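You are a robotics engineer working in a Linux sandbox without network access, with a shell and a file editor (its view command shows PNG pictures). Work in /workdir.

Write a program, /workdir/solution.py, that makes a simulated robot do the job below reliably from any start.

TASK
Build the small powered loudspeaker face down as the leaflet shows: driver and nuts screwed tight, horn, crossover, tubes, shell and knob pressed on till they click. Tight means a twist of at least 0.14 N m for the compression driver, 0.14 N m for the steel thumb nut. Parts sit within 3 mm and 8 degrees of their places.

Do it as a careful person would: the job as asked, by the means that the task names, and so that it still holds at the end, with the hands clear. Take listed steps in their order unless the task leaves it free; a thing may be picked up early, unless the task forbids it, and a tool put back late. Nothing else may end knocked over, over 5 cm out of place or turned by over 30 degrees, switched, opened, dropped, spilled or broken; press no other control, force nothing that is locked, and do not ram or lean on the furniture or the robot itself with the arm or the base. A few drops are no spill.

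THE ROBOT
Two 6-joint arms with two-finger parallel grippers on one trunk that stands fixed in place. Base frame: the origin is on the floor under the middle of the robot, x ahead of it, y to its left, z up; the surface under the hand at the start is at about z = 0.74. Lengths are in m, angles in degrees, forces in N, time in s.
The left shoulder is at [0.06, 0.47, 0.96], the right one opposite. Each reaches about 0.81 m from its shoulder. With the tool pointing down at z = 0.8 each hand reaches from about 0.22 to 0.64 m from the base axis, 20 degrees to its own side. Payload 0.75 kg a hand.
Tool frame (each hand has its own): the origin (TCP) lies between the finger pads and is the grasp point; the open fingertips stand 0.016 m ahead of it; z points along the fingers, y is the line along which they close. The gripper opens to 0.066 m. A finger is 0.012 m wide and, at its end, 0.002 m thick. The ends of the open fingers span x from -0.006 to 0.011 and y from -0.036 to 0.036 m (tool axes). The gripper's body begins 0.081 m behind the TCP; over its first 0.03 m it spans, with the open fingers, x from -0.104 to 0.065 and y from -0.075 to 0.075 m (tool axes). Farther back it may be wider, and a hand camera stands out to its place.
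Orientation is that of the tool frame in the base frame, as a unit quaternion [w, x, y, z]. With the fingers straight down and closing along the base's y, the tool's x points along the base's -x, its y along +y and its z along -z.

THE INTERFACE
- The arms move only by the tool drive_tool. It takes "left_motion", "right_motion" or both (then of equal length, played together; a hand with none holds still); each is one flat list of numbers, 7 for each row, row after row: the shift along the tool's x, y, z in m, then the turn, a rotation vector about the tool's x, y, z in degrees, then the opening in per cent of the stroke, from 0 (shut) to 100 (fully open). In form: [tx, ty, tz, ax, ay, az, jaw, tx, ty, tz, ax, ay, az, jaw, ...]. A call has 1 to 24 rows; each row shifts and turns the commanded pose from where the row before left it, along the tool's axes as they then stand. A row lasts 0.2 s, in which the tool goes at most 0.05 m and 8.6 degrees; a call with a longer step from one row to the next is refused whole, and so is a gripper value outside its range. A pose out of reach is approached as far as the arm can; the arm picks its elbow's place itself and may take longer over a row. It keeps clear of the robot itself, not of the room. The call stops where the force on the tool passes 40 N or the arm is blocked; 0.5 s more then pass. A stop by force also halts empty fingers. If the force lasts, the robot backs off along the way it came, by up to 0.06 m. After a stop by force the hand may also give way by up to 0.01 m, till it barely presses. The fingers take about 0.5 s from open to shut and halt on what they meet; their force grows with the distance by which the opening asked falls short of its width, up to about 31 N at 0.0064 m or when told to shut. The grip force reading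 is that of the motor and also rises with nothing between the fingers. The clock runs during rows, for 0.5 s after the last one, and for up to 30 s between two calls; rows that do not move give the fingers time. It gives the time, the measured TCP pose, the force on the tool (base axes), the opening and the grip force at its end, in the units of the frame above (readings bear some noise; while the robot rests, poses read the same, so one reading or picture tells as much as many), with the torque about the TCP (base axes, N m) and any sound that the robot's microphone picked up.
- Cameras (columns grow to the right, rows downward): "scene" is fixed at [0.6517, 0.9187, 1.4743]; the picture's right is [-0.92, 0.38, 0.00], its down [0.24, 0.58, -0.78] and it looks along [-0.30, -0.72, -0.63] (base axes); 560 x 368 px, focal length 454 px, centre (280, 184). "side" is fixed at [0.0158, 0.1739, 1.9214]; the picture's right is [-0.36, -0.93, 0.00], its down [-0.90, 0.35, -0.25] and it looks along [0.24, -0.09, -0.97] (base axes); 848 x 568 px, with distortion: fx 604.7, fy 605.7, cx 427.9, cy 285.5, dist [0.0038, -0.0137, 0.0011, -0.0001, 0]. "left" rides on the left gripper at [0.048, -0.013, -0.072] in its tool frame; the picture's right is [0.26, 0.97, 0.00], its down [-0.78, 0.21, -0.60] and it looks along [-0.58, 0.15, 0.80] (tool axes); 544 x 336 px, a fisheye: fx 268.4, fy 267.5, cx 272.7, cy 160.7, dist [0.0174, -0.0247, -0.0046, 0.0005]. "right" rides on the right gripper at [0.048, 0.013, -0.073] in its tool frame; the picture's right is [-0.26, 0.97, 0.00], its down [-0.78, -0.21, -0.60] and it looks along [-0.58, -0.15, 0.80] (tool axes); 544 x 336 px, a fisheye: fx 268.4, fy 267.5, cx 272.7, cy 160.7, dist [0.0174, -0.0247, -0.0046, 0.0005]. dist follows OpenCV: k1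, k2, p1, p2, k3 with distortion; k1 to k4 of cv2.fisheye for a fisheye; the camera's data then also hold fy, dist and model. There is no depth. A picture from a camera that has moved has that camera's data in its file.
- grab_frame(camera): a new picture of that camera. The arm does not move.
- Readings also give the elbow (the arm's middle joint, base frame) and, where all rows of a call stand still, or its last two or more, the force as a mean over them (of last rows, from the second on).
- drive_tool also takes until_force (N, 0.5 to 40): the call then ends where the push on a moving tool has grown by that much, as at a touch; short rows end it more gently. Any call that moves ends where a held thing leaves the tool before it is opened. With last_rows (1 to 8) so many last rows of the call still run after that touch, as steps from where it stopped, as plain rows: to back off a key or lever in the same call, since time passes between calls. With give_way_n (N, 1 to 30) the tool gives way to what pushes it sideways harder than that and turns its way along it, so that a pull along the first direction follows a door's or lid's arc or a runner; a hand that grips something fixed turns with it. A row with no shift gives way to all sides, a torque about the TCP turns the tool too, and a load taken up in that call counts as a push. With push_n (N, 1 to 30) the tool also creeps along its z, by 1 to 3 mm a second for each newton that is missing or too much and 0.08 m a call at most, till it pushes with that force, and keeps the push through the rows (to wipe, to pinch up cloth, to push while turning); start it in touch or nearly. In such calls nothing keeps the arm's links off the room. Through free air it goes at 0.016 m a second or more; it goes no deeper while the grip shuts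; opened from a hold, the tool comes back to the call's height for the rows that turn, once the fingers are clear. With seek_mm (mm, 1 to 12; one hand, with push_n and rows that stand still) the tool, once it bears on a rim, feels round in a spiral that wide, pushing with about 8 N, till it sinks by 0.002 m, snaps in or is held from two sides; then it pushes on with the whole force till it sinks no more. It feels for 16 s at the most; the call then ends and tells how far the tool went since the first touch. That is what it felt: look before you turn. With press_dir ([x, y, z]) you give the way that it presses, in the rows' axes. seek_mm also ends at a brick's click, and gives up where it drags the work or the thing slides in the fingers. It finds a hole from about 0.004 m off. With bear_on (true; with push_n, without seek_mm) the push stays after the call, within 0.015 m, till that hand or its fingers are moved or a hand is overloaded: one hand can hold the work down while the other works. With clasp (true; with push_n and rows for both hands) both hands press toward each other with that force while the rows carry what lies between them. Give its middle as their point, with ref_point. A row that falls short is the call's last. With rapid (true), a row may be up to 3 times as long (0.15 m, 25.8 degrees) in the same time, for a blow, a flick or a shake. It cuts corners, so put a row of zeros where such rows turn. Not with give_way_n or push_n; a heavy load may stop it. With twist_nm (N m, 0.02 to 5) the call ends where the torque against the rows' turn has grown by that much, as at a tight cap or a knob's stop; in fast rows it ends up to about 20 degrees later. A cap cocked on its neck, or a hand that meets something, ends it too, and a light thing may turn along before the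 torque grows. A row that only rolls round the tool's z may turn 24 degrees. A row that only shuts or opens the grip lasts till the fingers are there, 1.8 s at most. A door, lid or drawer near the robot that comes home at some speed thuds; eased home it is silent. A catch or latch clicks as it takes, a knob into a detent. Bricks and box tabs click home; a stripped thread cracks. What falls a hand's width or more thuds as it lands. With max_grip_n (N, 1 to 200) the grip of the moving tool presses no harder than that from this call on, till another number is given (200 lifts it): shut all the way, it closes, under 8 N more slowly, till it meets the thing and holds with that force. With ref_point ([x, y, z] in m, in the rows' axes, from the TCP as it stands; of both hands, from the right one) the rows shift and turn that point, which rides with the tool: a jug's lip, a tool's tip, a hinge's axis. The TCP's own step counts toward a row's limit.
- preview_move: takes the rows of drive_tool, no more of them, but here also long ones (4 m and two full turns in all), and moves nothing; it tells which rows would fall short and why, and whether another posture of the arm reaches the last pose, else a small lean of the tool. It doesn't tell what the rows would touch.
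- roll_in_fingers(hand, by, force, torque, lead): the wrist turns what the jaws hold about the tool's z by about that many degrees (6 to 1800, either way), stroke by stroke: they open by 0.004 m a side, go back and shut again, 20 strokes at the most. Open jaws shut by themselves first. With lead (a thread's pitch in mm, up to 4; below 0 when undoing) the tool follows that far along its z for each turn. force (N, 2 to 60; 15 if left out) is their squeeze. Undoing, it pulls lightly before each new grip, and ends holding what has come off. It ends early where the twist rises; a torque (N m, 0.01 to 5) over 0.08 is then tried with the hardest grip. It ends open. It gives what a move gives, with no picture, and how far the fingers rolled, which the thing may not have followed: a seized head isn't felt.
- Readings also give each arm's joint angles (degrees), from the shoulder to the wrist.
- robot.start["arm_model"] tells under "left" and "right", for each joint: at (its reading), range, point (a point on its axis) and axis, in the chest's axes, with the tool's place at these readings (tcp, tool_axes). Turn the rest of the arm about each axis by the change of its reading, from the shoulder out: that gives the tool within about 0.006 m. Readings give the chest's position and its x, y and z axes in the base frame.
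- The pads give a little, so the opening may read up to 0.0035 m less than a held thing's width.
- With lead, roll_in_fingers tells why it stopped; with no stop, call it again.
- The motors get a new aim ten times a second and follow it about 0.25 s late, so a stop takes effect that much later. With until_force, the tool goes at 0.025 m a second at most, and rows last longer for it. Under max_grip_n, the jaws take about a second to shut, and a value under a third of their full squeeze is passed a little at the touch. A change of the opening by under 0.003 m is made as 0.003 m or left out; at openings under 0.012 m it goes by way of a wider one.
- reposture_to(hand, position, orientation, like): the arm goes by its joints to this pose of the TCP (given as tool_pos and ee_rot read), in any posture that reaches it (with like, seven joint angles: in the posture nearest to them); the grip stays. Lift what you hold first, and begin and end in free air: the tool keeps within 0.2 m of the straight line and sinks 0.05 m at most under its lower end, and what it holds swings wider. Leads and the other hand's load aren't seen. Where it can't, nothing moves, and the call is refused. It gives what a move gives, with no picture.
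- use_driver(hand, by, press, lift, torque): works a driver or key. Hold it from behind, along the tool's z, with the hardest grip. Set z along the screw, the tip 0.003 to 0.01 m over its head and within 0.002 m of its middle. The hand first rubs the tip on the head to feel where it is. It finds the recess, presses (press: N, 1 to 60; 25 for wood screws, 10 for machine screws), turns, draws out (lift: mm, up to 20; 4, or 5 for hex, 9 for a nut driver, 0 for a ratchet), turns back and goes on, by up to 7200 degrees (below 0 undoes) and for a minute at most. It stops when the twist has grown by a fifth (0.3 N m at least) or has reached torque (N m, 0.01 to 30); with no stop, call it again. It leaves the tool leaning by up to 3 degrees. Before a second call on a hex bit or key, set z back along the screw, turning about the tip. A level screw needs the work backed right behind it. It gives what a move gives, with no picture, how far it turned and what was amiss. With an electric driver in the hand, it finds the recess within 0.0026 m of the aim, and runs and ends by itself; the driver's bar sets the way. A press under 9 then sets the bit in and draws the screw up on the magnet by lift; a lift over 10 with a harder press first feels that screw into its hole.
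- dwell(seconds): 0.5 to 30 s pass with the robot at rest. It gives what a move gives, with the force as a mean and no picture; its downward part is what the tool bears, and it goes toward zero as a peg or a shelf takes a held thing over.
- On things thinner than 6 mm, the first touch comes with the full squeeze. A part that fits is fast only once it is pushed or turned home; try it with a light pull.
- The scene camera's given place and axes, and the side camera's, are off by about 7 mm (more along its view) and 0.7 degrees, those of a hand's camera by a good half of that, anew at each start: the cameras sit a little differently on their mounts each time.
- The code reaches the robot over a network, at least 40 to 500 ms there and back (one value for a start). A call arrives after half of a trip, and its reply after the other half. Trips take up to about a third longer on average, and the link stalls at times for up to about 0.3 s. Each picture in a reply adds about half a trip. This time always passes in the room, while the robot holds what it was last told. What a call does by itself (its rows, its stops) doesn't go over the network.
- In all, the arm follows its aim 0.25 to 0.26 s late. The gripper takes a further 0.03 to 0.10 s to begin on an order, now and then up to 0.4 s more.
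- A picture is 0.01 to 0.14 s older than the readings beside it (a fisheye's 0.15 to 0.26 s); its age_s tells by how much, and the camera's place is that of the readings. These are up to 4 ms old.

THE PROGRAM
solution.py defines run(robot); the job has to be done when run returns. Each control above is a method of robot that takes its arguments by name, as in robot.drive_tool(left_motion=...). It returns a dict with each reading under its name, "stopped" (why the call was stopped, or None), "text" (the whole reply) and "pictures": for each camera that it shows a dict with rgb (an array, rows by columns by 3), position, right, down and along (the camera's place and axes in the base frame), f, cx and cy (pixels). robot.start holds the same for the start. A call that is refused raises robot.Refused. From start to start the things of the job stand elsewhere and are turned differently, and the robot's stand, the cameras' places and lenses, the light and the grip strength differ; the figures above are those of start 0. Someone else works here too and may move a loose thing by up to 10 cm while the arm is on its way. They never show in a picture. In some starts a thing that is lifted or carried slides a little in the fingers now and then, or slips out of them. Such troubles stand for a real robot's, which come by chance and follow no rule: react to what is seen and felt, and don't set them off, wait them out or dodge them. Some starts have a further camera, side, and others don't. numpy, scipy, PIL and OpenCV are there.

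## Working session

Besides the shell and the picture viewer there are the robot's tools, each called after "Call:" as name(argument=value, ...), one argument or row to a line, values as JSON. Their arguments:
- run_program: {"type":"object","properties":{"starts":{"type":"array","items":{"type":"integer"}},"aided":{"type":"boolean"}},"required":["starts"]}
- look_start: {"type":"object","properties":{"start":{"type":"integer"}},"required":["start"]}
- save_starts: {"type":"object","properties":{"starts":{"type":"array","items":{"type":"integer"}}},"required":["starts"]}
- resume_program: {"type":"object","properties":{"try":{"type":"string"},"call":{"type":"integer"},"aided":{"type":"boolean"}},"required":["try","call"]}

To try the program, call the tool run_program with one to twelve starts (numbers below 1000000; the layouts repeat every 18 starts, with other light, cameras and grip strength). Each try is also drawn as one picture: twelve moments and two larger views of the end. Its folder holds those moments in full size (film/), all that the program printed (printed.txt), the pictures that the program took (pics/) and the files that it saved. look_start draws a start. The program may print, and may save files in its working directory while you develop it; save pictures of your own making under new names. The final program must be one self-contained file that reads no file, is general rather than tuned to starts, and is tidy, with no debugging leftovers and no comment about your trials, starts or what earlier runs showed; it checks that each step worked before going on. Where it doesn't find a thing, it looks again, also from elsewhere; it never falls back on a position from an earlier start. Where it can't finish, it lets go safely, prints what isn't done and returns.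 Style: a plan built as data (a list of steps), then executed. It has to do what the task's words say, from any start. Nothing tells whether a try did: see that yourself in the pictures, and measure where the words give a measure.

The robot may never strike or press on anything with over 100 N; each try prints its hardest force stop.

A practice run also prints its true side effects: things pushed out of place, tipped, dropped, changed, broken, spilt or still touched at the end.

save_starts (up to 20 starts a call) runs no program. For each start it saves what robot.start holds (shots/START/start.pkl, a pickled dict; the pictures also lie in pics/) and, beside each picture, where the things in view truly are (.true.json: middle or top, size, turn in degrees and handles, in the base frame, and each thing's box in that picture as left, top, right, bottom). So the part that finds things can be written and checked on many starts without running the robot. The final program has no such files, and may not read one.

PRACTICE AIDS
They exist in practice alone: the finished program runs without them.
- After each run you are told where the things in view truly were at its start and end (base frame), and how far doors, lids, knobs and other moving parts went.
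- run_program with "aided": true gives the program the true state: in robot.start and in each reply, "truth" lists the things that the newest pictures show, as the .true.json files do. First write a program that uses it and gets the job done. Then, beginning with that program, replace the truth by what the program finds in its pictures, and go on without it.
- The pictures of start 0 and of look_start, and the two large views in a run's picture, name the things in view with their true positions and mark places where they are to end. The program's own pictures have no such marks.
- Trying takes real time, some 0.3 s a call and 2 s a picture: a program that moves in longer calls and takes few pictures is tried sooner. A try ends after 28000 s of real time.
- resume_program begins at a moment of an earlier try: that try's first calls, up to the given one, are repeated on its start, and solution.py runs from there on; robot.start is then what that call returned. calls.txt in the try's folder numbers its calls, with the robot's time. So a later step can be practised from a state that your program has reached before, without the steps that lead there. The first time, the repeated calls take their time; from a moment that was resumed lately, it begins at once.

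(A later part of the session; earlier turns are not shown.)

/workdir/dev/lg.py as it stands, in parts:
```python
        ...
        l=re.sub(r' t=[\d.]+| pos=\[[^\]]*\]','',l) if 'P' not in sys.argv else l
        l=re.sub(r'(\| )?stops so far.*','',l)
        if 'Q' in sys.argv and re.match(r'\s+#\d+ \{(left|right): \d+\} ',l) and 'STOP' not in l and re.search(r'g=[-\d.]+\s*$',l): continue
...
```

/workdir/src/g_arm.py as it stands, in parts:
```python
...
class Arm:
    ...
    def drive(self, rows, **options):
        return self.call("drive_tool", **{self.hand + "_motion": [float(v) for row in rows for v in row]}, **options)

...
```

```bash
cd /workdir; grep -E "TROUBLE|^carry|^drag|^unblock|found|struck|^lay|SURVEY" runs/022_start30/log.txt | cut -c1-140 | sed -n '15,52p' | grep -v "^lay"; grep -B9 -A3 "TROUBLE second woofer" runs/022_start30/log.txt | cut -c1-200 | sed 's/drive_tool//; s/M=\[[^]]*\]//'
```

```text
SURVEY baf4/0 she3/0 amp4/-0 woo4/-0 cro4/1 hor4/0 dri4 tub4 tub4 nut4 nut5 nut3 nut4 kno4 []
carry Leg(right woofer tilt 16 from (563.6,-152.2,739.9) yaw 83.0 tilt 0.0 to (460.0,-450.0,740.0) yaw -60.0 tilt 0.0 cost 5.4 last=False)
carry Leg(right horn tilt 0 from (360.0,-142.1,740.0) yaw 62.3 tilt 0.0 to (325.0,-480.0,740.0) yaw 30.0 tilt 0.0 cost 4.7 last=False)
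TROUBLE woofer the horn slipped out of the fingers
found horn (338.7,-442.4,740.0) yaw 16.9 tilt 0.0
carry Leg(right tube tilt 42 from (324.9,-39.9,753.3) yaw 129.6 tilt 90.0 to (340.0,-555.0,740.0) yaw -45.0 tilt 0.0 cost 11.2 last=False)
carry Leg(right nut tilt 16 from (347.4,51.8,740.0) yaw 0.0 tilt 0.0 to (295.0,-330.0,740.0) yaw 60.0 tilt 0.0 cost 6.8 last=False)
drag Leg(left baffle tilt 16 from (491.3,84.0,740.0) yaw -91.9 tilt 0.1 to (419.3,-111.0,740.0) yaw -81.9 tilt 0.1 cost 2.7 last=True)
carry Leg(right woofer tilt 8 from (460.9,-450.1,739.8) yaw -60.1 tilt 0.0 to (417.5,-35.6,760.0) yaw 99.0 tilt 0.1 cost 0.4 last=True)
TROUBLE woofer the woofer is not where it was
struck off woofer [np.float64(0.0594895833645716), np.float64(0.06636001436414105), np.float64(0.07111416360537207)]
found woofer (495.3,-524.3,740.0) yaw 30.1 tilt 0.0
carry Leg(right woofer tilt 8 from (495.1,-524.3,740.0) yaw 30.2 tilt 0.0 to (417.9,-35.3,760.1) yaw -170.7 tilt 0.1 cost 0.3 last=True)
carry Leg(left nut tilt 0 from (451.1,277.6,740.0) yaw 0.0 tilt 0.0 to (361.5,6.3,764.0) yaw -6.0 tilt 0.1 cost 0.1 last=True)
carry Leg(right nut tilt 8 from (297.2,41.3,740.1) yaw 0.0 tilt 0.0 to (473.5,-76.3,764.0) yaw 159.1 tilt 0.1 cost 0.7 last=True)
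TROUBLE second woofer nut the nut slipped out of the fingers
found nut (664.2,-142.7,740.0) yaw 0.0 tilt 0.0
carry Leg(right nut tilt 8 from (294.0,-331.8,740.0) yaw 60.0 tilt 0.0 to (473.5,-76.7,764.0) yaw 158.9 tilt 0.1 cost 0.6 last=True)
carry Leg(right crossover tilt 0 from (391.9,-345.6,740.1) yaw 114.4 tilt 0.0 to (428.4,-126.7,765.3) yaw -81.5 tilt 0.1 cost 0.2 last=True)
carry Leg(right horn tilt 0 from (338.8,-442.5,740.3) yaw 17.0 tilt 0.0 to (437.8,-190.1,760.2) yaw 98.4 tilt 0.1 cost 0.1 last=True)
carry Leg(right driver tilt 0 from (297.0,-260.8,739.4) yaw -0.0 tilt 0.0 to (438.0,-190.4,796.2) yaw 113.3 tilt 0.1 cost 0.0 last=True)
carry Leg(right tube tilt 0 from (337.8,-552.9,740.1) yaw -45.0 tilt 0.0 to (498.7,-195.0,760.2) yaw 157.2 tilt 0.1 cost 0.0 last=True)
TROUBLE first port tube the tube does not click
struck off nut [np.float64(0.010184365729133936), np.float64(0.12357415359844941), np.float64(0.13608627945787963)]
found nut (710.1,242.9,740.0) yaw 0.0 tilt 0.0
carry Leg(right tube tilt 48 from (496.1,-196.1,815.7) yaw 112.4 tilt 179.7 to (356.2,-321.2,753.3) yaw -60.0 tilt 90.0 cost 19.9 last=False
carry Leg(right tube tilt 50 from (356.9,-323.4,753.3) yaw -59.8 tilt 90.0 to (498.2,-195.4,760.2) yaw -53.0 tilt 0.1 cost 8.1 last=True)
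carry Leg(right tube tilt 2 from (290.7,-181.7,753.2) yaw 90.6 tilt 90.0 to (348.9,-387.3,753.3) yaw 140.0 tilt 90.0 cost 12.6 last=False)
carry Leg(right tube tilt 50 from (349.0,-387.5,753.3) yaw 139.8 tilt 90.0 to (370.9,-210.6,760.1) yaw 141.9 tilt 0.0 cost 8.0 last=True)
carry Leg(left shell tilt 24 from (448.4,446.3,740.3) yaw -12.7 tilt 0.0 to (422.4,-103.5,760.0) yaw -83.0 tilt 0.0 cost 5.6 last=True)
carry Leg(right amplifier tilt 0 from (595.4,-347.4,740.2) yaw -54.3 tilt 0.3 to (421.6,-103.1,842.0) yaw -83.1 tilt 0.1 cost 0.3 last=True)
carry Leg(left nut tilt 16 from (323.4,145.3,740.0) yaw 0.0 tilt 0.0 to (413.2,-26.7,856.7) yaw 142.1 tilt 0.2 cost 2.0 last=True)
  #325 look right 0.4s baff:0.66/818[-2,-3,0,0d] nut:0.73/7[-2,-3,-0] woof:0.78/121[-2,-3,-1,0d] nut:0.84/25[-2,-4,0] driv:0.86/22[-1,-4,-0]
  #326 t=615.8  {'right_motion': 5} pos=[0.3047, 0.036, 0.7953] F=[0.1, 0.2, 0.5]  w=0.039 g=0.1  
  #327 look right 0.3s baff:0.66/253[-2,-3,0,0d] nut:0.86/15[-2,-3,-0] woof:0.74/157[-2,-3,-1,0d] nut:0.73/32[-2,-4,0]
  #328 t=618.1  {'right_motion': 7} pos=[0.3019, 0.0396, 0.7646] F=[-0.9, -3.5, 1.5]  w=0.039 g=0.1  
  #329 t=619.1  {'right_motion': 1, 'max_grip_n': 200} pos=[0.3019, 0.0398, 0.7645] F=[-1.0, -2.7, 0.7]  w=0.0195 g=32.9  
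  #330 t=620.7  {'right_motion': 5} pos=[0.3009, 0.0401, 0.794] F=[-0.3, 0.2, -1.6]  w=0.0195 g=33.3  
  #331 look right 0.3s nut:0.77/46[-3,-3,1 tilt 0/0] baff:0.65/234[-2,-3,0,0d] woof:0.56/52[-2,-3,-1,0d]
seat right second woofer nut (-18.0,50.0,24.0) yaw -120.0 tilt 0.0
  #332 t=623.3  {'right_motion': 24} pos=[0.3021, 0.0371, 0.8694] F=[-0.6, -0.4, -0.3]  w=0.0 g=25.9 STOP stopped in row 6 (right hand): the held thing left the tool; the
TROUBLE second woofer nut the nut slipped out of the fingers
release 
  #333 t=624.3  {'right_motion': 1, 'max_grip_n': 200} pos=[0.3021, 0.037, 0.8694] F=[-0.7, -1.0, -0.7]  w=0.013 g=0.1  
  #334 t=625.3  {'right_motion': 1} pos=[0.3032, 0.039, 0.8759] F=[0.8, 1.7, -0.7]  w=0.013 g=0.0  
```

View /workdir/runs/022_start30/film.png

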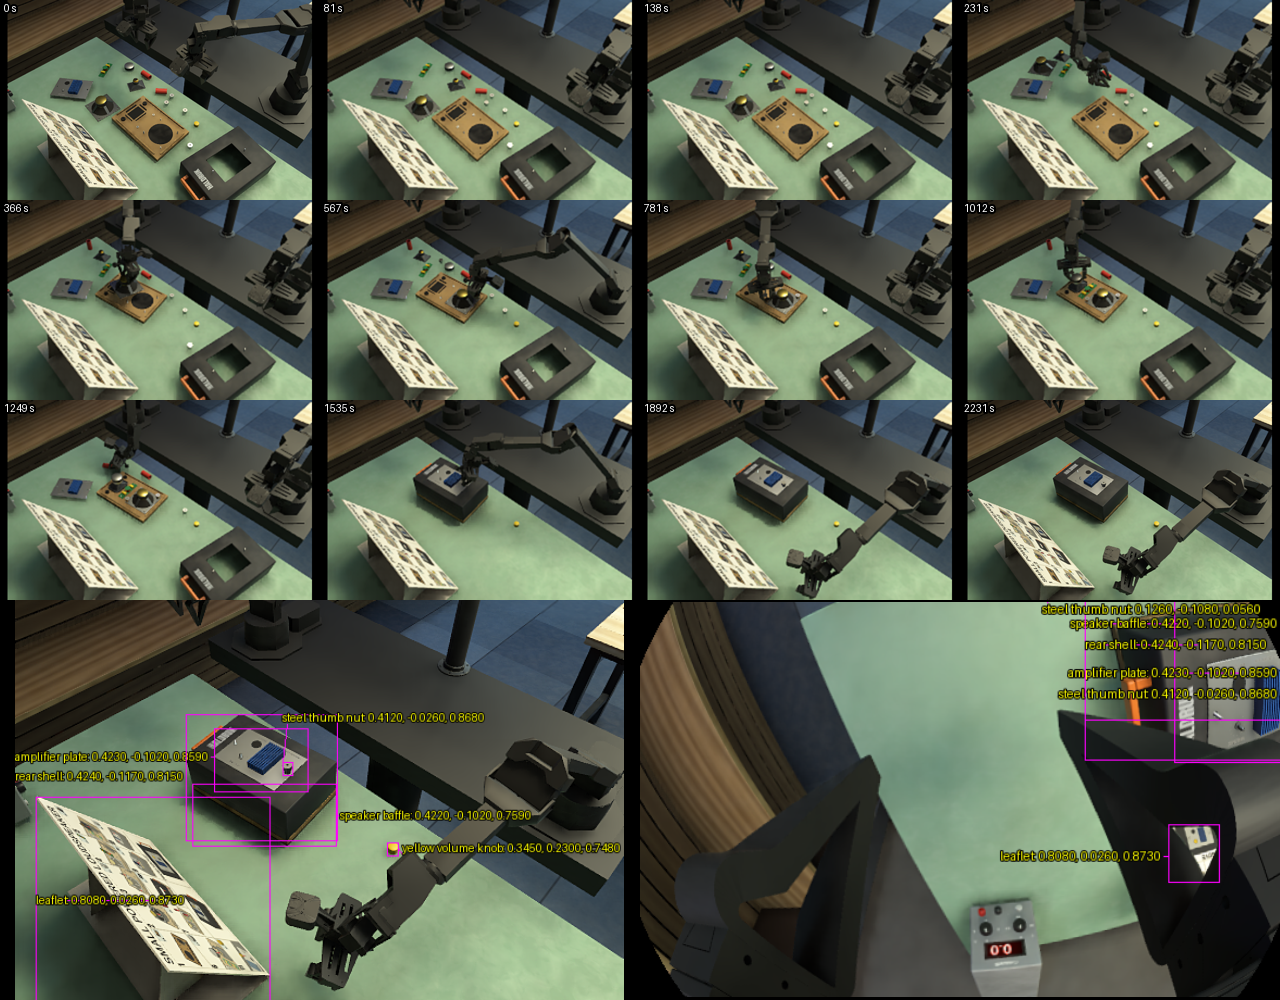

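```bash
cd /workdir; f(){ cut -c1-170 | sed 's/drive_tool//; s/M=\[[^]]*\]//; s/_motion//; s/stops so far.*//' | grep -v " look "; }; grep -B9 -A2 "passed its limit" runs/022_start21/log.txt | f | tail -7;  echo; awk '/^seat.*crossover/{p=1} /TROUBLE/{if(p)exit} p' runs/022_start32/log.txt | grep -E "pushed|entered|aligned|inspect|press_on|let_go|heard" | tr '\n' ';' | cut -c1-900; echo; awk '/TROUBLE cross/{p=1} /CHECKPOINT/{if(p)exit} p' runs/022_start32/log.txt | grep -E "carry|pushed|entered|aligned|inspect|press_on|let_go|heard" | tr '\n' ';' | cut -c1-900; echo; for r in 30 34; do grep -h "held thing left" runs/022_start$r/log.txt | f; done
```

```text
  #757 t=1331.8  {'right': 5} pos=[0.4959, -0.0482, 0.8344] F=[-2.8, -2.0, 22.2]  w=0.0 g=24.7  
  pushed 25.0 -0.8
  #758 t=1333.4  {'right': 5} pos=[0.4965, -0.0469, 0.8343] F=[-2.1, -1.8, 25.9]  w=0.0 g=24.1  
  pushed 28.0 -0.9
  #759 t=1335.0  {'right': 5} pos=[0.499, -0.0479, 0.8356] F=[0.5, 0.5, 1.2]  w=0.0 g=0.0 STOP stopped in row 5 (right hand): the for
  pushed 0.0 0.4
  #760 t=1335.9  {'right': 1} pos=[0.5005, -0.0465, 0.8412] F=[2.6, 2.4, -0.6]  w=0.0 g=0.1  

  aligned? [ 2.  -0.4 11.3 -0.2 -0.2  0.3];  aligned? [-1.   0.5  7.7 -0.1  0.3  0.1];  entered? [ 0.4 -0.2  1.1  0.4 -0.3 -0.1];  pushed 8.0 0.0;  pushed 13.0 -0.1;  pushed 17.0 -0.1;  pushed 21.0 -0.2;  pushed 25.0 -0.1;  pushed 28.0 -0.2;  pushed 31.0 -0.2;let_go: held vs anchor [-1.4  1.8  2.  -0.3  0.2 -0.1];  inspect 0.46 [-0.2  0.1  1.3 -0.3  0.1  0.1];press_on crossover;  pushed 8.0 0.0;  pushed 13.0 -0.7;  pushed 17.0 -1.2;  pushed 21.0 -1.2;  pushed 25.0 -1.2;  pushed 28.0 -1.2;  pushed 31.0 -1.2;

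carry Leg(right crossover tilt 8 from (407.1,-4.7,766.9) yaw 104.4 tilt 1.0 to (407.1,-4.6,765.2) yaw -76.2 tilt 0.2 cost 1.1 last=True);  aligned? [-0.2  3.2 13.1  0.1  0.  -0.1];  aligned? [-2.1 -0.2  9.7  0.2  0.   0.3];  aligned? [-0.6 -1.1  9.  -0.4 -0.1 -0.1];  entered? [ 0.1  0.6  0.7  0.4 -0.1 -0.1];  pushed 8.0 0.0;  pushed 13.0 -0.1;  pushed 17.0 -0.2;  #517 t=1170.8 drive_tool {'right_motion': 5} pos=[0.4065, -0.0044, 0.7844] F=[-1.2, -0.6, 17.5] M=[-0.2, -0.03, 0.01] w=0.0231 g=31.9  heard: snap;  pushed 21.0 -1.1;let_go: held vs anchor [-0.1 -0.3 -0.3 -0.3  0.  -0. ];

  #91 t=195.2  {'right': 24} pos=[0.3278, -0.442, 0.8367] F=[2.3, 0.9, -0.4]  w=0.0 g=24.8 STOP stopped in row 24 (right hand): the h
  #332 t=623.3  {'right': 24} pos=[0.3021, 0.0371, 0.8694] F=[-0.6, -0.4, -0.3]  w=0.0 g=25.9 STOP stopped in row 6 (right hand): the
  #909 t=1538.7  {'left': 11} pos=[0.3979, 0.2075, 0.8981] F=[-1.5, 1.6, 0.1]  w=0.0 g=26.4 STOP stopped in row 6 (left hand): the h
```

```bash
cd /workdir; wc -l src/*.py dev/*.py; ls
```

```text
    88 src/a_geometry.py
   151 src/b_shapes.py
    82 src/c_parts.py
   245 src/d_vision.py
   100 src/e_kinematics.py
    83 src/f_belief.py
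   219 src/g_arm.py
   114 src/h_eyes.py
    76 src/i_room.py
   162 src/ia_survey.py
   387 src/j_planner.py
    55 src/k_plan.py
   221 src/l_mover.py
   426 src/m_worker.py
    20 dev/d0.py
    23 dev/d1.py
     8 dev/d10.py
    15 dev/d11.py
    10 dev/d12.py
    26 dev/d2.py
    53 dev/d3.py
     8 dev/d4.py
    13 dev/d5.py
     9 dev/d6.py
    18 dev/d7.py
    10 dev/d8.py
    16 dev/d9.py
    13 dev/e1.py
    29 dev/e2.py
    12 dev/e3.py
    12 dev/e4.py
    20 dev/e5.py
    10 dev/e6.py
    17 dev/e7.py
     5 dev/ed.py
   160 dev/harness.py
    18 dev/k1.py
    13 dev/lay.py
    13 dev/lg.py
    92 dev/lib.py
    15 dev/m1.py
    10 dev/m2.py
    35 dev/m3.py
    34 dev/m4.py
    34 dev/m5.py
    35 dev/m6.py
    11 dev/m7.py
    62 dev/models.py
    14 dev/mont.py
    13 dev/p1.py
     8 dev/p2.py
    16 dev/p3.py
    29 dev/p4.py
     8 dev/p5.py
     8 dev/p6.py
    16 dev/plot.py
    24 dev/r1.py
    34 dev/r2.py
    19 dev/refit.py
    28 dev/rp.py
     7 dev/s1.py
    13 dev/t1.py
    19 dev/tq.py
    70 dev/x1.py
    64 dev/xlib.py
    12 dev/zoom.py
  3690 total
dev
old
pics
runs
shots
solution.py
src
start0
view
```

```bash
cd /workdir; cat src/a_geometry.py src/b_shapes.py src/c_parts.py
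```

```text
import itertools
from dataclasses import dataclass, replace
from functools import cached_property

import cv2
import numpy as np
from scipy.optimize import linear_sum_assignment
from scipy.spatial.transform import Rotation

MM = 0.001
UP = np.array([0.0, 0.0, 1.0])


# ---------------------------------------------------------------- geometry

def turn(vector):
    """Rotation matrix of a rotation vector in radians."""
    return cv2.Rodrigues(np.asarray(vector, float))[0]


def rotvec(matrix):
    return Rotation.from_matrix(matrix).as_rotvec()


def about(axis, degrees):
    return turn(np.eye(3)["xyz".index(axis)] * np.radians(degrees))


def pose(position=(0, 0, 0), rotation=np.eye(3)):
    result = np.eye(4)
    result[:3, :3], result[:3, 3] = rotation, position
    return result


def flat_pose(x, y, z, yaw=0.0):
    return pose((x, y, z), about("z", yaw))


def inverse(a):
    return pose(-a[:3, :3].T @ a[:3, 3], a[:3, :3].T)


def apply(a, points):
    return np.asarray(points) @ a[:3, :3].T + a[:3, 3]


def apply_all(places, points):
    return points @ places[:, :3, :3].transpose(0, 2, 1) + places[:, None, :3, 3]


def lifted(a, height):
    return pose((0, 0, height)) @ a


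def backed(tool, distance):
    return tool @ pose((0, 0, -distance))


def nudge(step):
    """Pose of a shift and a rotation vector."""
    return pose(step[:3], turn(step[3:6]))


def step_of(a):
    return np.r_[a[:3, 3], rotvec(a[:3, :3])]


def yaw_of(a):
    return np.degrees(np.arctan2(a[1, 0] - a[0, 1], a[0, 0] + a[1, 1]))


def wrap(degrees, period=360.0):
    return (degrees + period / 2) % period - period / 2


def unit(v):
    v = np.asarray(v, float)
    return v / np.maximum(np.linalg.norm(v, axis=-1, keepdims=True), 1e-12)


def norm(v):
    return float(np.linalg.norm(v))


def angle_between(a, b):
    return float(np.degrees(np.arccos(np.clip(unit(a) @ unit(b), -1, 1))))


# ---------------------------------------------------------------- shapes

# Rough colours. None stands for bare metal, which may look like anything.
COLOURS = {
    "table": (150, 195, 155), "wood": (185, 145, 85), "black": (38, 38, 38), "white": (205, 205, 200),
    "grey": (85, 85, 90), "green": (45, 130, 70), "yellow": (215, 175, 45), "red": (185, 45, 40),
    "blue": (45, 85, 165), "orange": (215, 115, 45), "copper": (110, 70, 30), "finger": (28, 30, 26),
    "shell": (58, 58, 62), "bore": (40, 45, 42), "brass": None, "steel": None, "plate": None, "unknown": None,
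}
MATERIALS = list(COLOURS)
PALETTE = np.array([COLOURS[m] or (np.nan,) * 3 for m in MATERIALS], float)
BOX_FACES = ((0, 1, 2, 3), (4, 5, 6, 7), (0, 1, 5, 4), (1, 2, 6, 5), (2, 3, 7, 6), (3, 0, 4, 7))
BOX_EDGES = [(i, (i + 1) % 4) for i in range(4)] + [(4 + i, 4 + (i + 1) % 4) for i in range(4)] + [
    (i, i + 4) for i in range(4)]


class Shape:
    """A rigid thing made of six-sided blocks and upright cones, given in mm and kept in m."""

    def __init__(self):
        self.blocks, self.faces, self.cones, self.lines, self.rings = [], [], [], [], []
        self.corners = np.zeros((0, 3))
        self.sampled, self.skins = {}, {}

    def hull(self, material, corners, edges=BOX_EDGES):
        corners = np.array(corners, float) * MM
        planes = []
        for face in BOX_FACES:
            a, b, c, d = corners[list(face)]
            self.faces.append((a, b, c, d))
            normal = unit(np.cross(c - a, d - b))
            normal *= np.sign(normal @ (a - corners.mean(0)))
            planes.append(np.r_[normal, (corners @ normal).max()])
        self.blocks.append((np.array(planes), MATERIALS.index(material)))
        self.lines += [(corners[i], corners[j]) for i, j in edges]
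        self.corners = np.vstack([self.corners, corners])
        return self

    def box(self, material, x, y, length, width, bottom, top, taper=None, edges=BOX_EDGES):
        levels = ((length, width, bottom), (*(taper or (length, width)), top))
        return self.hull(material, [(x + i * a / 2, y + j * b / 2, z) for a, b, z in levels
                                    for i, j in ((-1, -1), (1, -1), (1, 1), (-1, 1))], edges)

    def cone(self, material, x, y, radius, bottom, top, top_radius=None):
        top_radius = radius if top_radius is None else top_radius
        self.cones.append(np.r_[np.array([x, y, radius, top_radius, bottom, top]) * MM, MATERIALS.index(material)])
        for r, z in ((radius, bottom), (top_radius, top)):
            self.rings.append(np.array([x, y, z, r]) * MM)
            rim = [(x + r * np.cos(a), y + r * np.sin(a), z) for a in np.arange(8) * np.pi / 4]
            self.corners = np.vstack([self.corners, np.array(rim) * MM])
        return self

    def spot(self, material, x, y, radius, z):
        """A round mark or hole in a level face."""
        self.cone(material, x, y, radius, z - 0.05, z + 0.05)
        del self.rings[-2]
        return self

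    @cached_property
    def size(self):
        return norm(np.ptp(self.corners, axis=0))

    def skin(self, spacing):
        """Points all over the surface."""
        def shares(length):
            return np.linspace(0, 1, int(length / spacing) + 2)[:, None]

        if spacing not in self.skins:
            parts = []
            for a, b, c, d in self.faces:
                u, v = shares(max(norm(b - a), norm(c - d))), shares(max(norm(d - a), norm(c - b)))[:, None]
                parts.append(((1 - v) * (a + u * (b - a)) + v * (d + u * (c - d))).reshape(-1, 3))
            for x, y, r0, r1, z0, z1, _ in self.cones:
                profile = np.array([(0, z0), (r0, z0), (r1, z1), (0, z1)])
                for r, z in np.vstack([a + shares(norm(b - a)) * (b - a) for a, b in zip(profile, profile[1:])]):
                    angles = 2 * np.pi * shares(2 * np.pi * r)
                    parts.append(np.c_[x + r * np.cos(angles), y + r * np.sin(angles), z + 0 * angles])
            self.skins[spacing] = np.vstack(parts)
        return self.skins[spacing]

    def outline(self, eye, spacing):
        """Points on all edges and on the cones' contours as seen from eye, with the edges' directions."""
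        key = round(np.log(spacing) * 4)
        spacing = np.exp(key / 4)
        if key not in self.sampled:
            parts = [along_line(a, b, spacing) for a, b in self.lines]
            for x, y, z, r in self.rings:
                count = max(8, int(2 * np.pi * r / spacing))
                a = np.arange(count) * 2 * np.pi / count
                parts.append(np.c_[x + r * np.cos(a), y + r * np.sin(a), z + 0 * a, -np.sin(a), np.cos(a), 0 * a])
            self.sampled[key] = np.vstack(parts)
        parts = [self.sampled[key]]
        for x, y, r0, r1, z0, z1, _ in self.cones:
            away = np.hypot(eye[0] - x, eye[1] - y)
            at_eye = r0 + (r1 - r0) * (eye[2] - z0) / (z1 - z0)
            if z1 - z0 > 1.5 * MM and abs(at_eye) < away:
                for side in (-1, 1):
                    a = np.arctan2(eye[1] - y, eye[0] - x) + side * np.arccos(at_eye / away)
                    ends = [np.array([x + r * np.cos(a), y + r * np.sin(a), z]) for r, z in ((r0, z0), (r1, z1))]
                    parts.append(along_line(*ends, spacing))
        both = np.vstack(parts)
        return both[:, :3], both[:, 3:]

    def cast(self, eye, rays):
        """Distance, material and face number of the first hit of each unit ray from eye."""
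        count = len(rays)
        depth, material, face = np.full(count, np.inf), np.zeros(count, int), np.zeros(count, int)
        low, high = self.corners.min(0) - 5 * MM, self.corners.max(0) + 5 * MM
        rays = np.where(np.abs(rays) < 1e-9, 1e-9, rays)
        t0, t1 = (low - eye) / rays, (high - eye) / rays
        chosen = np.flatnonzero(np.maximum(np.minimum(t0, t1).max(1), 0) < np.maximum(t0, t1).min(1))
        if not len(chosen):
            return depth, material, face
        d = rays[chosen]
        hits, kinds, faces = [], [], []
        for planes, kind in self.blocks:
            slope = planes[:, :3] @ d.T
            with np.errstate(divide="ignore", invalid="ignore"):
                t = (planes[:, 3] - planes[:, :3] @ eye)[:, None] / slope
            entering = np.where(slope < 0, t, -np.inf)
            enter, leave = entering.max(0), np.where(slope >= 0, t, np.inf).min(0)
            hits.append(np.where((enter < leave) & (enter > 0), enter, np.inf))
            kinds.append(kind)
            faces.append(np.rint(planes[:, :3] @ (7, 31, 101)).astype(int)[entering.argmax(0)])
        for x, y, r0, r1, z0, z1, kind in self.cones:
            flare = (r1 - r0) / (z1 - z0)
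            ox, oy, at_eye = eye[0] - x, eye[1] - y, r0 + flare * (eye[2] - z0)
            a = d[:, 0] ** 2 + d[:, 1] ** 2 - (flare * d[:, 2]) ** 2
            b = ox * d[:, 0] + oy * d[:, 1] - at_eye * flare * d[:, 2]
            with np.errstate(divide="ignore", invalid="ignore"):
                wall = (-b - np.sqrt(b * b - a * (ox * ox + oy * oy - at_eye ** 2))) / a
            height = eye[2] + wall * d[:, 2]
            wall = np.where((height >= z0) & (height <= z1) & (wall > 0), wall, np.inf)
            z, r = (z1, r1) if eye[2] > z1 else (z0, r0)
            cap = (z - eye[2]) / d[:, 2]
            cap = np.where((cap > 0) & (np.hypot(ox + cap * d[:, 0], oy + cap * d[:, 1]) <= r), cap, np.inf)
            hits.append(np.minimum(wall, cap))
            kinds.append(int(kind))
            faces.append(np.where(cap < wall, 101, 500))
        first, columns = np.argmin(hits, 0), np.arange(len(d))
        depth[chosen] = np.array(hits)[first, columns]
        material[chosen], face[chosen] = np.array(kinds)[first], np.array(faces)[first, columns]
        return depth, material, face


def along_line(a, b, spacing):
    count = max(1, int(round(norm(b - a) / spacing)))
    share = (np.arange(count)[:, None] + 0.5) / count
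    return np.c_[a + share * (b - a), np.tile(unit(b - a), (count, 1))]


# ---------------------------------------------------------------- parts

SIDES = (-1, 1)


def rail(back, foot, crest, length, top):
    """A ridge on the baffle along y; its upright face is at x = back."""
    return np.array([(back + i * width, j * length / 2, z) for width, z in ((foot, 20), (crest, top))
                     for i, j in ((0, -1), (1, -1), (1, 1), (0, 1))])


def baffle_shape():
    shape = Shape().box("black", 0, 0, 290, 190, 0, 6.5).box("wood", 0, 0, 290, 190, 6.5, 20)
    shape.spot("black", -68, 0, 52, 20).box("black", 88, 0, 45.8, 65.8, 20, 20.1, edges=BOX_EDGES[4:8])
    for quarter in range(4):
        rim, seat = ((rail(134.6, 4.7, 0.8, 140, 27.9), rail(34.4, -3.6, -2, 60, 26.8)),
                     (rail(84.6, 4.7, 0.8, 240, 27.9), rail(44.4, -3.6, -2, 44, 26.8)))[quarter % 2]
        spin = about("z", 90 * quarter).T
        shape.hull("wood", rim @ spin).hull("black", seat @ spin + (88, 0, 0))
    for k in SIDES:
        shape.cone("steel", -68 + k * 50, k * 50, 1.9, 20, 38).cone("white", -68 + k * 50, -k * 50, 1.9, 20, 32)
        shape.cone("white", 24, k * 47, 5, 20, 25.2).cone("white", 24, k * 47, 1.7, 25.2, 33.5)
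        shape.cone("black", 100, k * 64, 10.2, 20, 26.6)
    return shape


def woofer_shape():
    shape = Shape().box("plate", 0, 0, 120, 120, 0, 4.2).cone("black", 0, 0, 50.9, 4.2, 32, 20)
    shape.cone("brass", 0, 0, 25, 32, 35.8).cone("black", 0, 0, 27, 35.8, 51.8).cone("brass", 0, 0, 25, 51.8, 55.8)
    strut = np.array([(r + d, y, z) for r, z in ((55.2, 4.2), (24.2, 35.6)) for d, y in ((-3, -6), (0, -6), (0, 6), (-3, 6))])
    for quarter in range(4):
        shape.hull("plate", strut @ about("z", 90 * quarter).T, [(1, 5), (2, 6), (1, 2)])
        shape.spot("steel", *(about("z", 90 * quarter) @ (50, 50, 0))[:2], 3.2, 4.2)
    return shape


def amplifier_shape():
    shape = Shape().box("plate", 0, 0, 176, 120, 11, 15).box("blue", -18, 0, 44, 80, 15, 33)
    shape.box("black", 0, 0, 110, 80, 0, 11, edges=())
    shape.cone("steel", 36.3, 26.3, 3, 15, 25.7).spot("steel", 36.3, 26.3, 5.9, 15).spot("black", 36.5, -28, 12.4, 15)
    for k in SIDES:
        shape.spot("steel", k * 77, 0, 3.2, 15)
    return shape


def horn_shape():
    shape = Shape().box("grey", 0, 0, 60, 80, 0, 3).box("grey", 0, 0, 52, 72, 3, 21.8, (22, 22))
    shape.cone("black", 0, 0, 15, 21.8, 36).cone("brass", 0, 0, 12.4, 36, 43.3)
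    return shape.cone("brass", 0, 0, 12.4, 43.3, 44.9, 8.9).spot("black", 0, 0, 8.8, 45)


def crossover_shape():
    shape = Shape().box("green", 0, 0, 30, 110, 0, 1.7).cone("copper", 0, 0, 11.6, 1.7, 19)
    shape.cone("green", 0, 0, 13.1, 19, 20)
    for k in SIDES:
        shape.box("yellow", 0, k * 27.2, 21.6, 10.8, 1.7, 13.4).spot("steel", 0, k * 47, 2.3, 1.7)
    return shape


def shell_shape():
    shape = Shape().box("orange", 171.5, 0, 9, 104, 51, 68)
    for k in SIDES:
        shape.box("shell", k * 105, 0, 80, 190, 88.5, 93).box("shell", 0, k * 72.5, 130, 45, 88.5, 93)
        shape.box("shell", 0, k * 92.5, 290, 5, 0, 88.5).box("shell", k * 142.5, 0, 5, 180, 0, 88.5)
        shape.cone("steel", k * 77, 0, 1.7, 93, 110).box("orange", 156, k * 46.5, 22, 11, 51, 68)
    return shape


SHAPES = {
    "baffle": baffle_shape(), "woofer": woofer_shape(), "amplifier": amplifier_shape(), "horn": horn_shape(),
    "crossover": crossover_shape(), "shell": shell_shape(),
    "driver": Shape().cone("steel", 0, 0, 24.4, 0, 11.6).cone("grey", 0, 0, 26, 11.6, 22.8).cone(
        "steel", 0, 0, 24.7, 22.8, 28),
    "nut": Shape().cone("steel", 0, 0, 7.5, 0, 12).cone("steel", 0, 0, 10.5, 12, 22).spot("bore", 0, 0, 2.6, 22),
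    "knob": Shape().cone("yellow", 0, 0, 11, 0, 17),
    "tube": Shape().cone("red", 0, 0, 13.3, 0, 55).spot("black", 0, 0, 10.9, 0).spot("black", 0, 0, 10.7, 55),
}
FINGER_TIP = [(-19.6, 5, -35), (18.5, 5, -35), (18.5, 24.1, -35), (-19.6, 24.1, -35),
              (-1.6, 0.1, 16), (8.5, 0.1, 16), (8.5, 1.7, 16), (-1.6, 1.7, 16)]
FINGER_ROOT = [(-32, 8, -66), (30, 8, -66), (30, 40, -66), (-32, 40, -66), *FINGER_TIP[:4]]
FINGER = Shape().hull("finger", FINGER_TIP, BOX_EDGES[4:]).hull("finger", FINGER_ROOT, [])
MIRROR = np.diag([1.0, -1.0, 1.0, 1.0])
```

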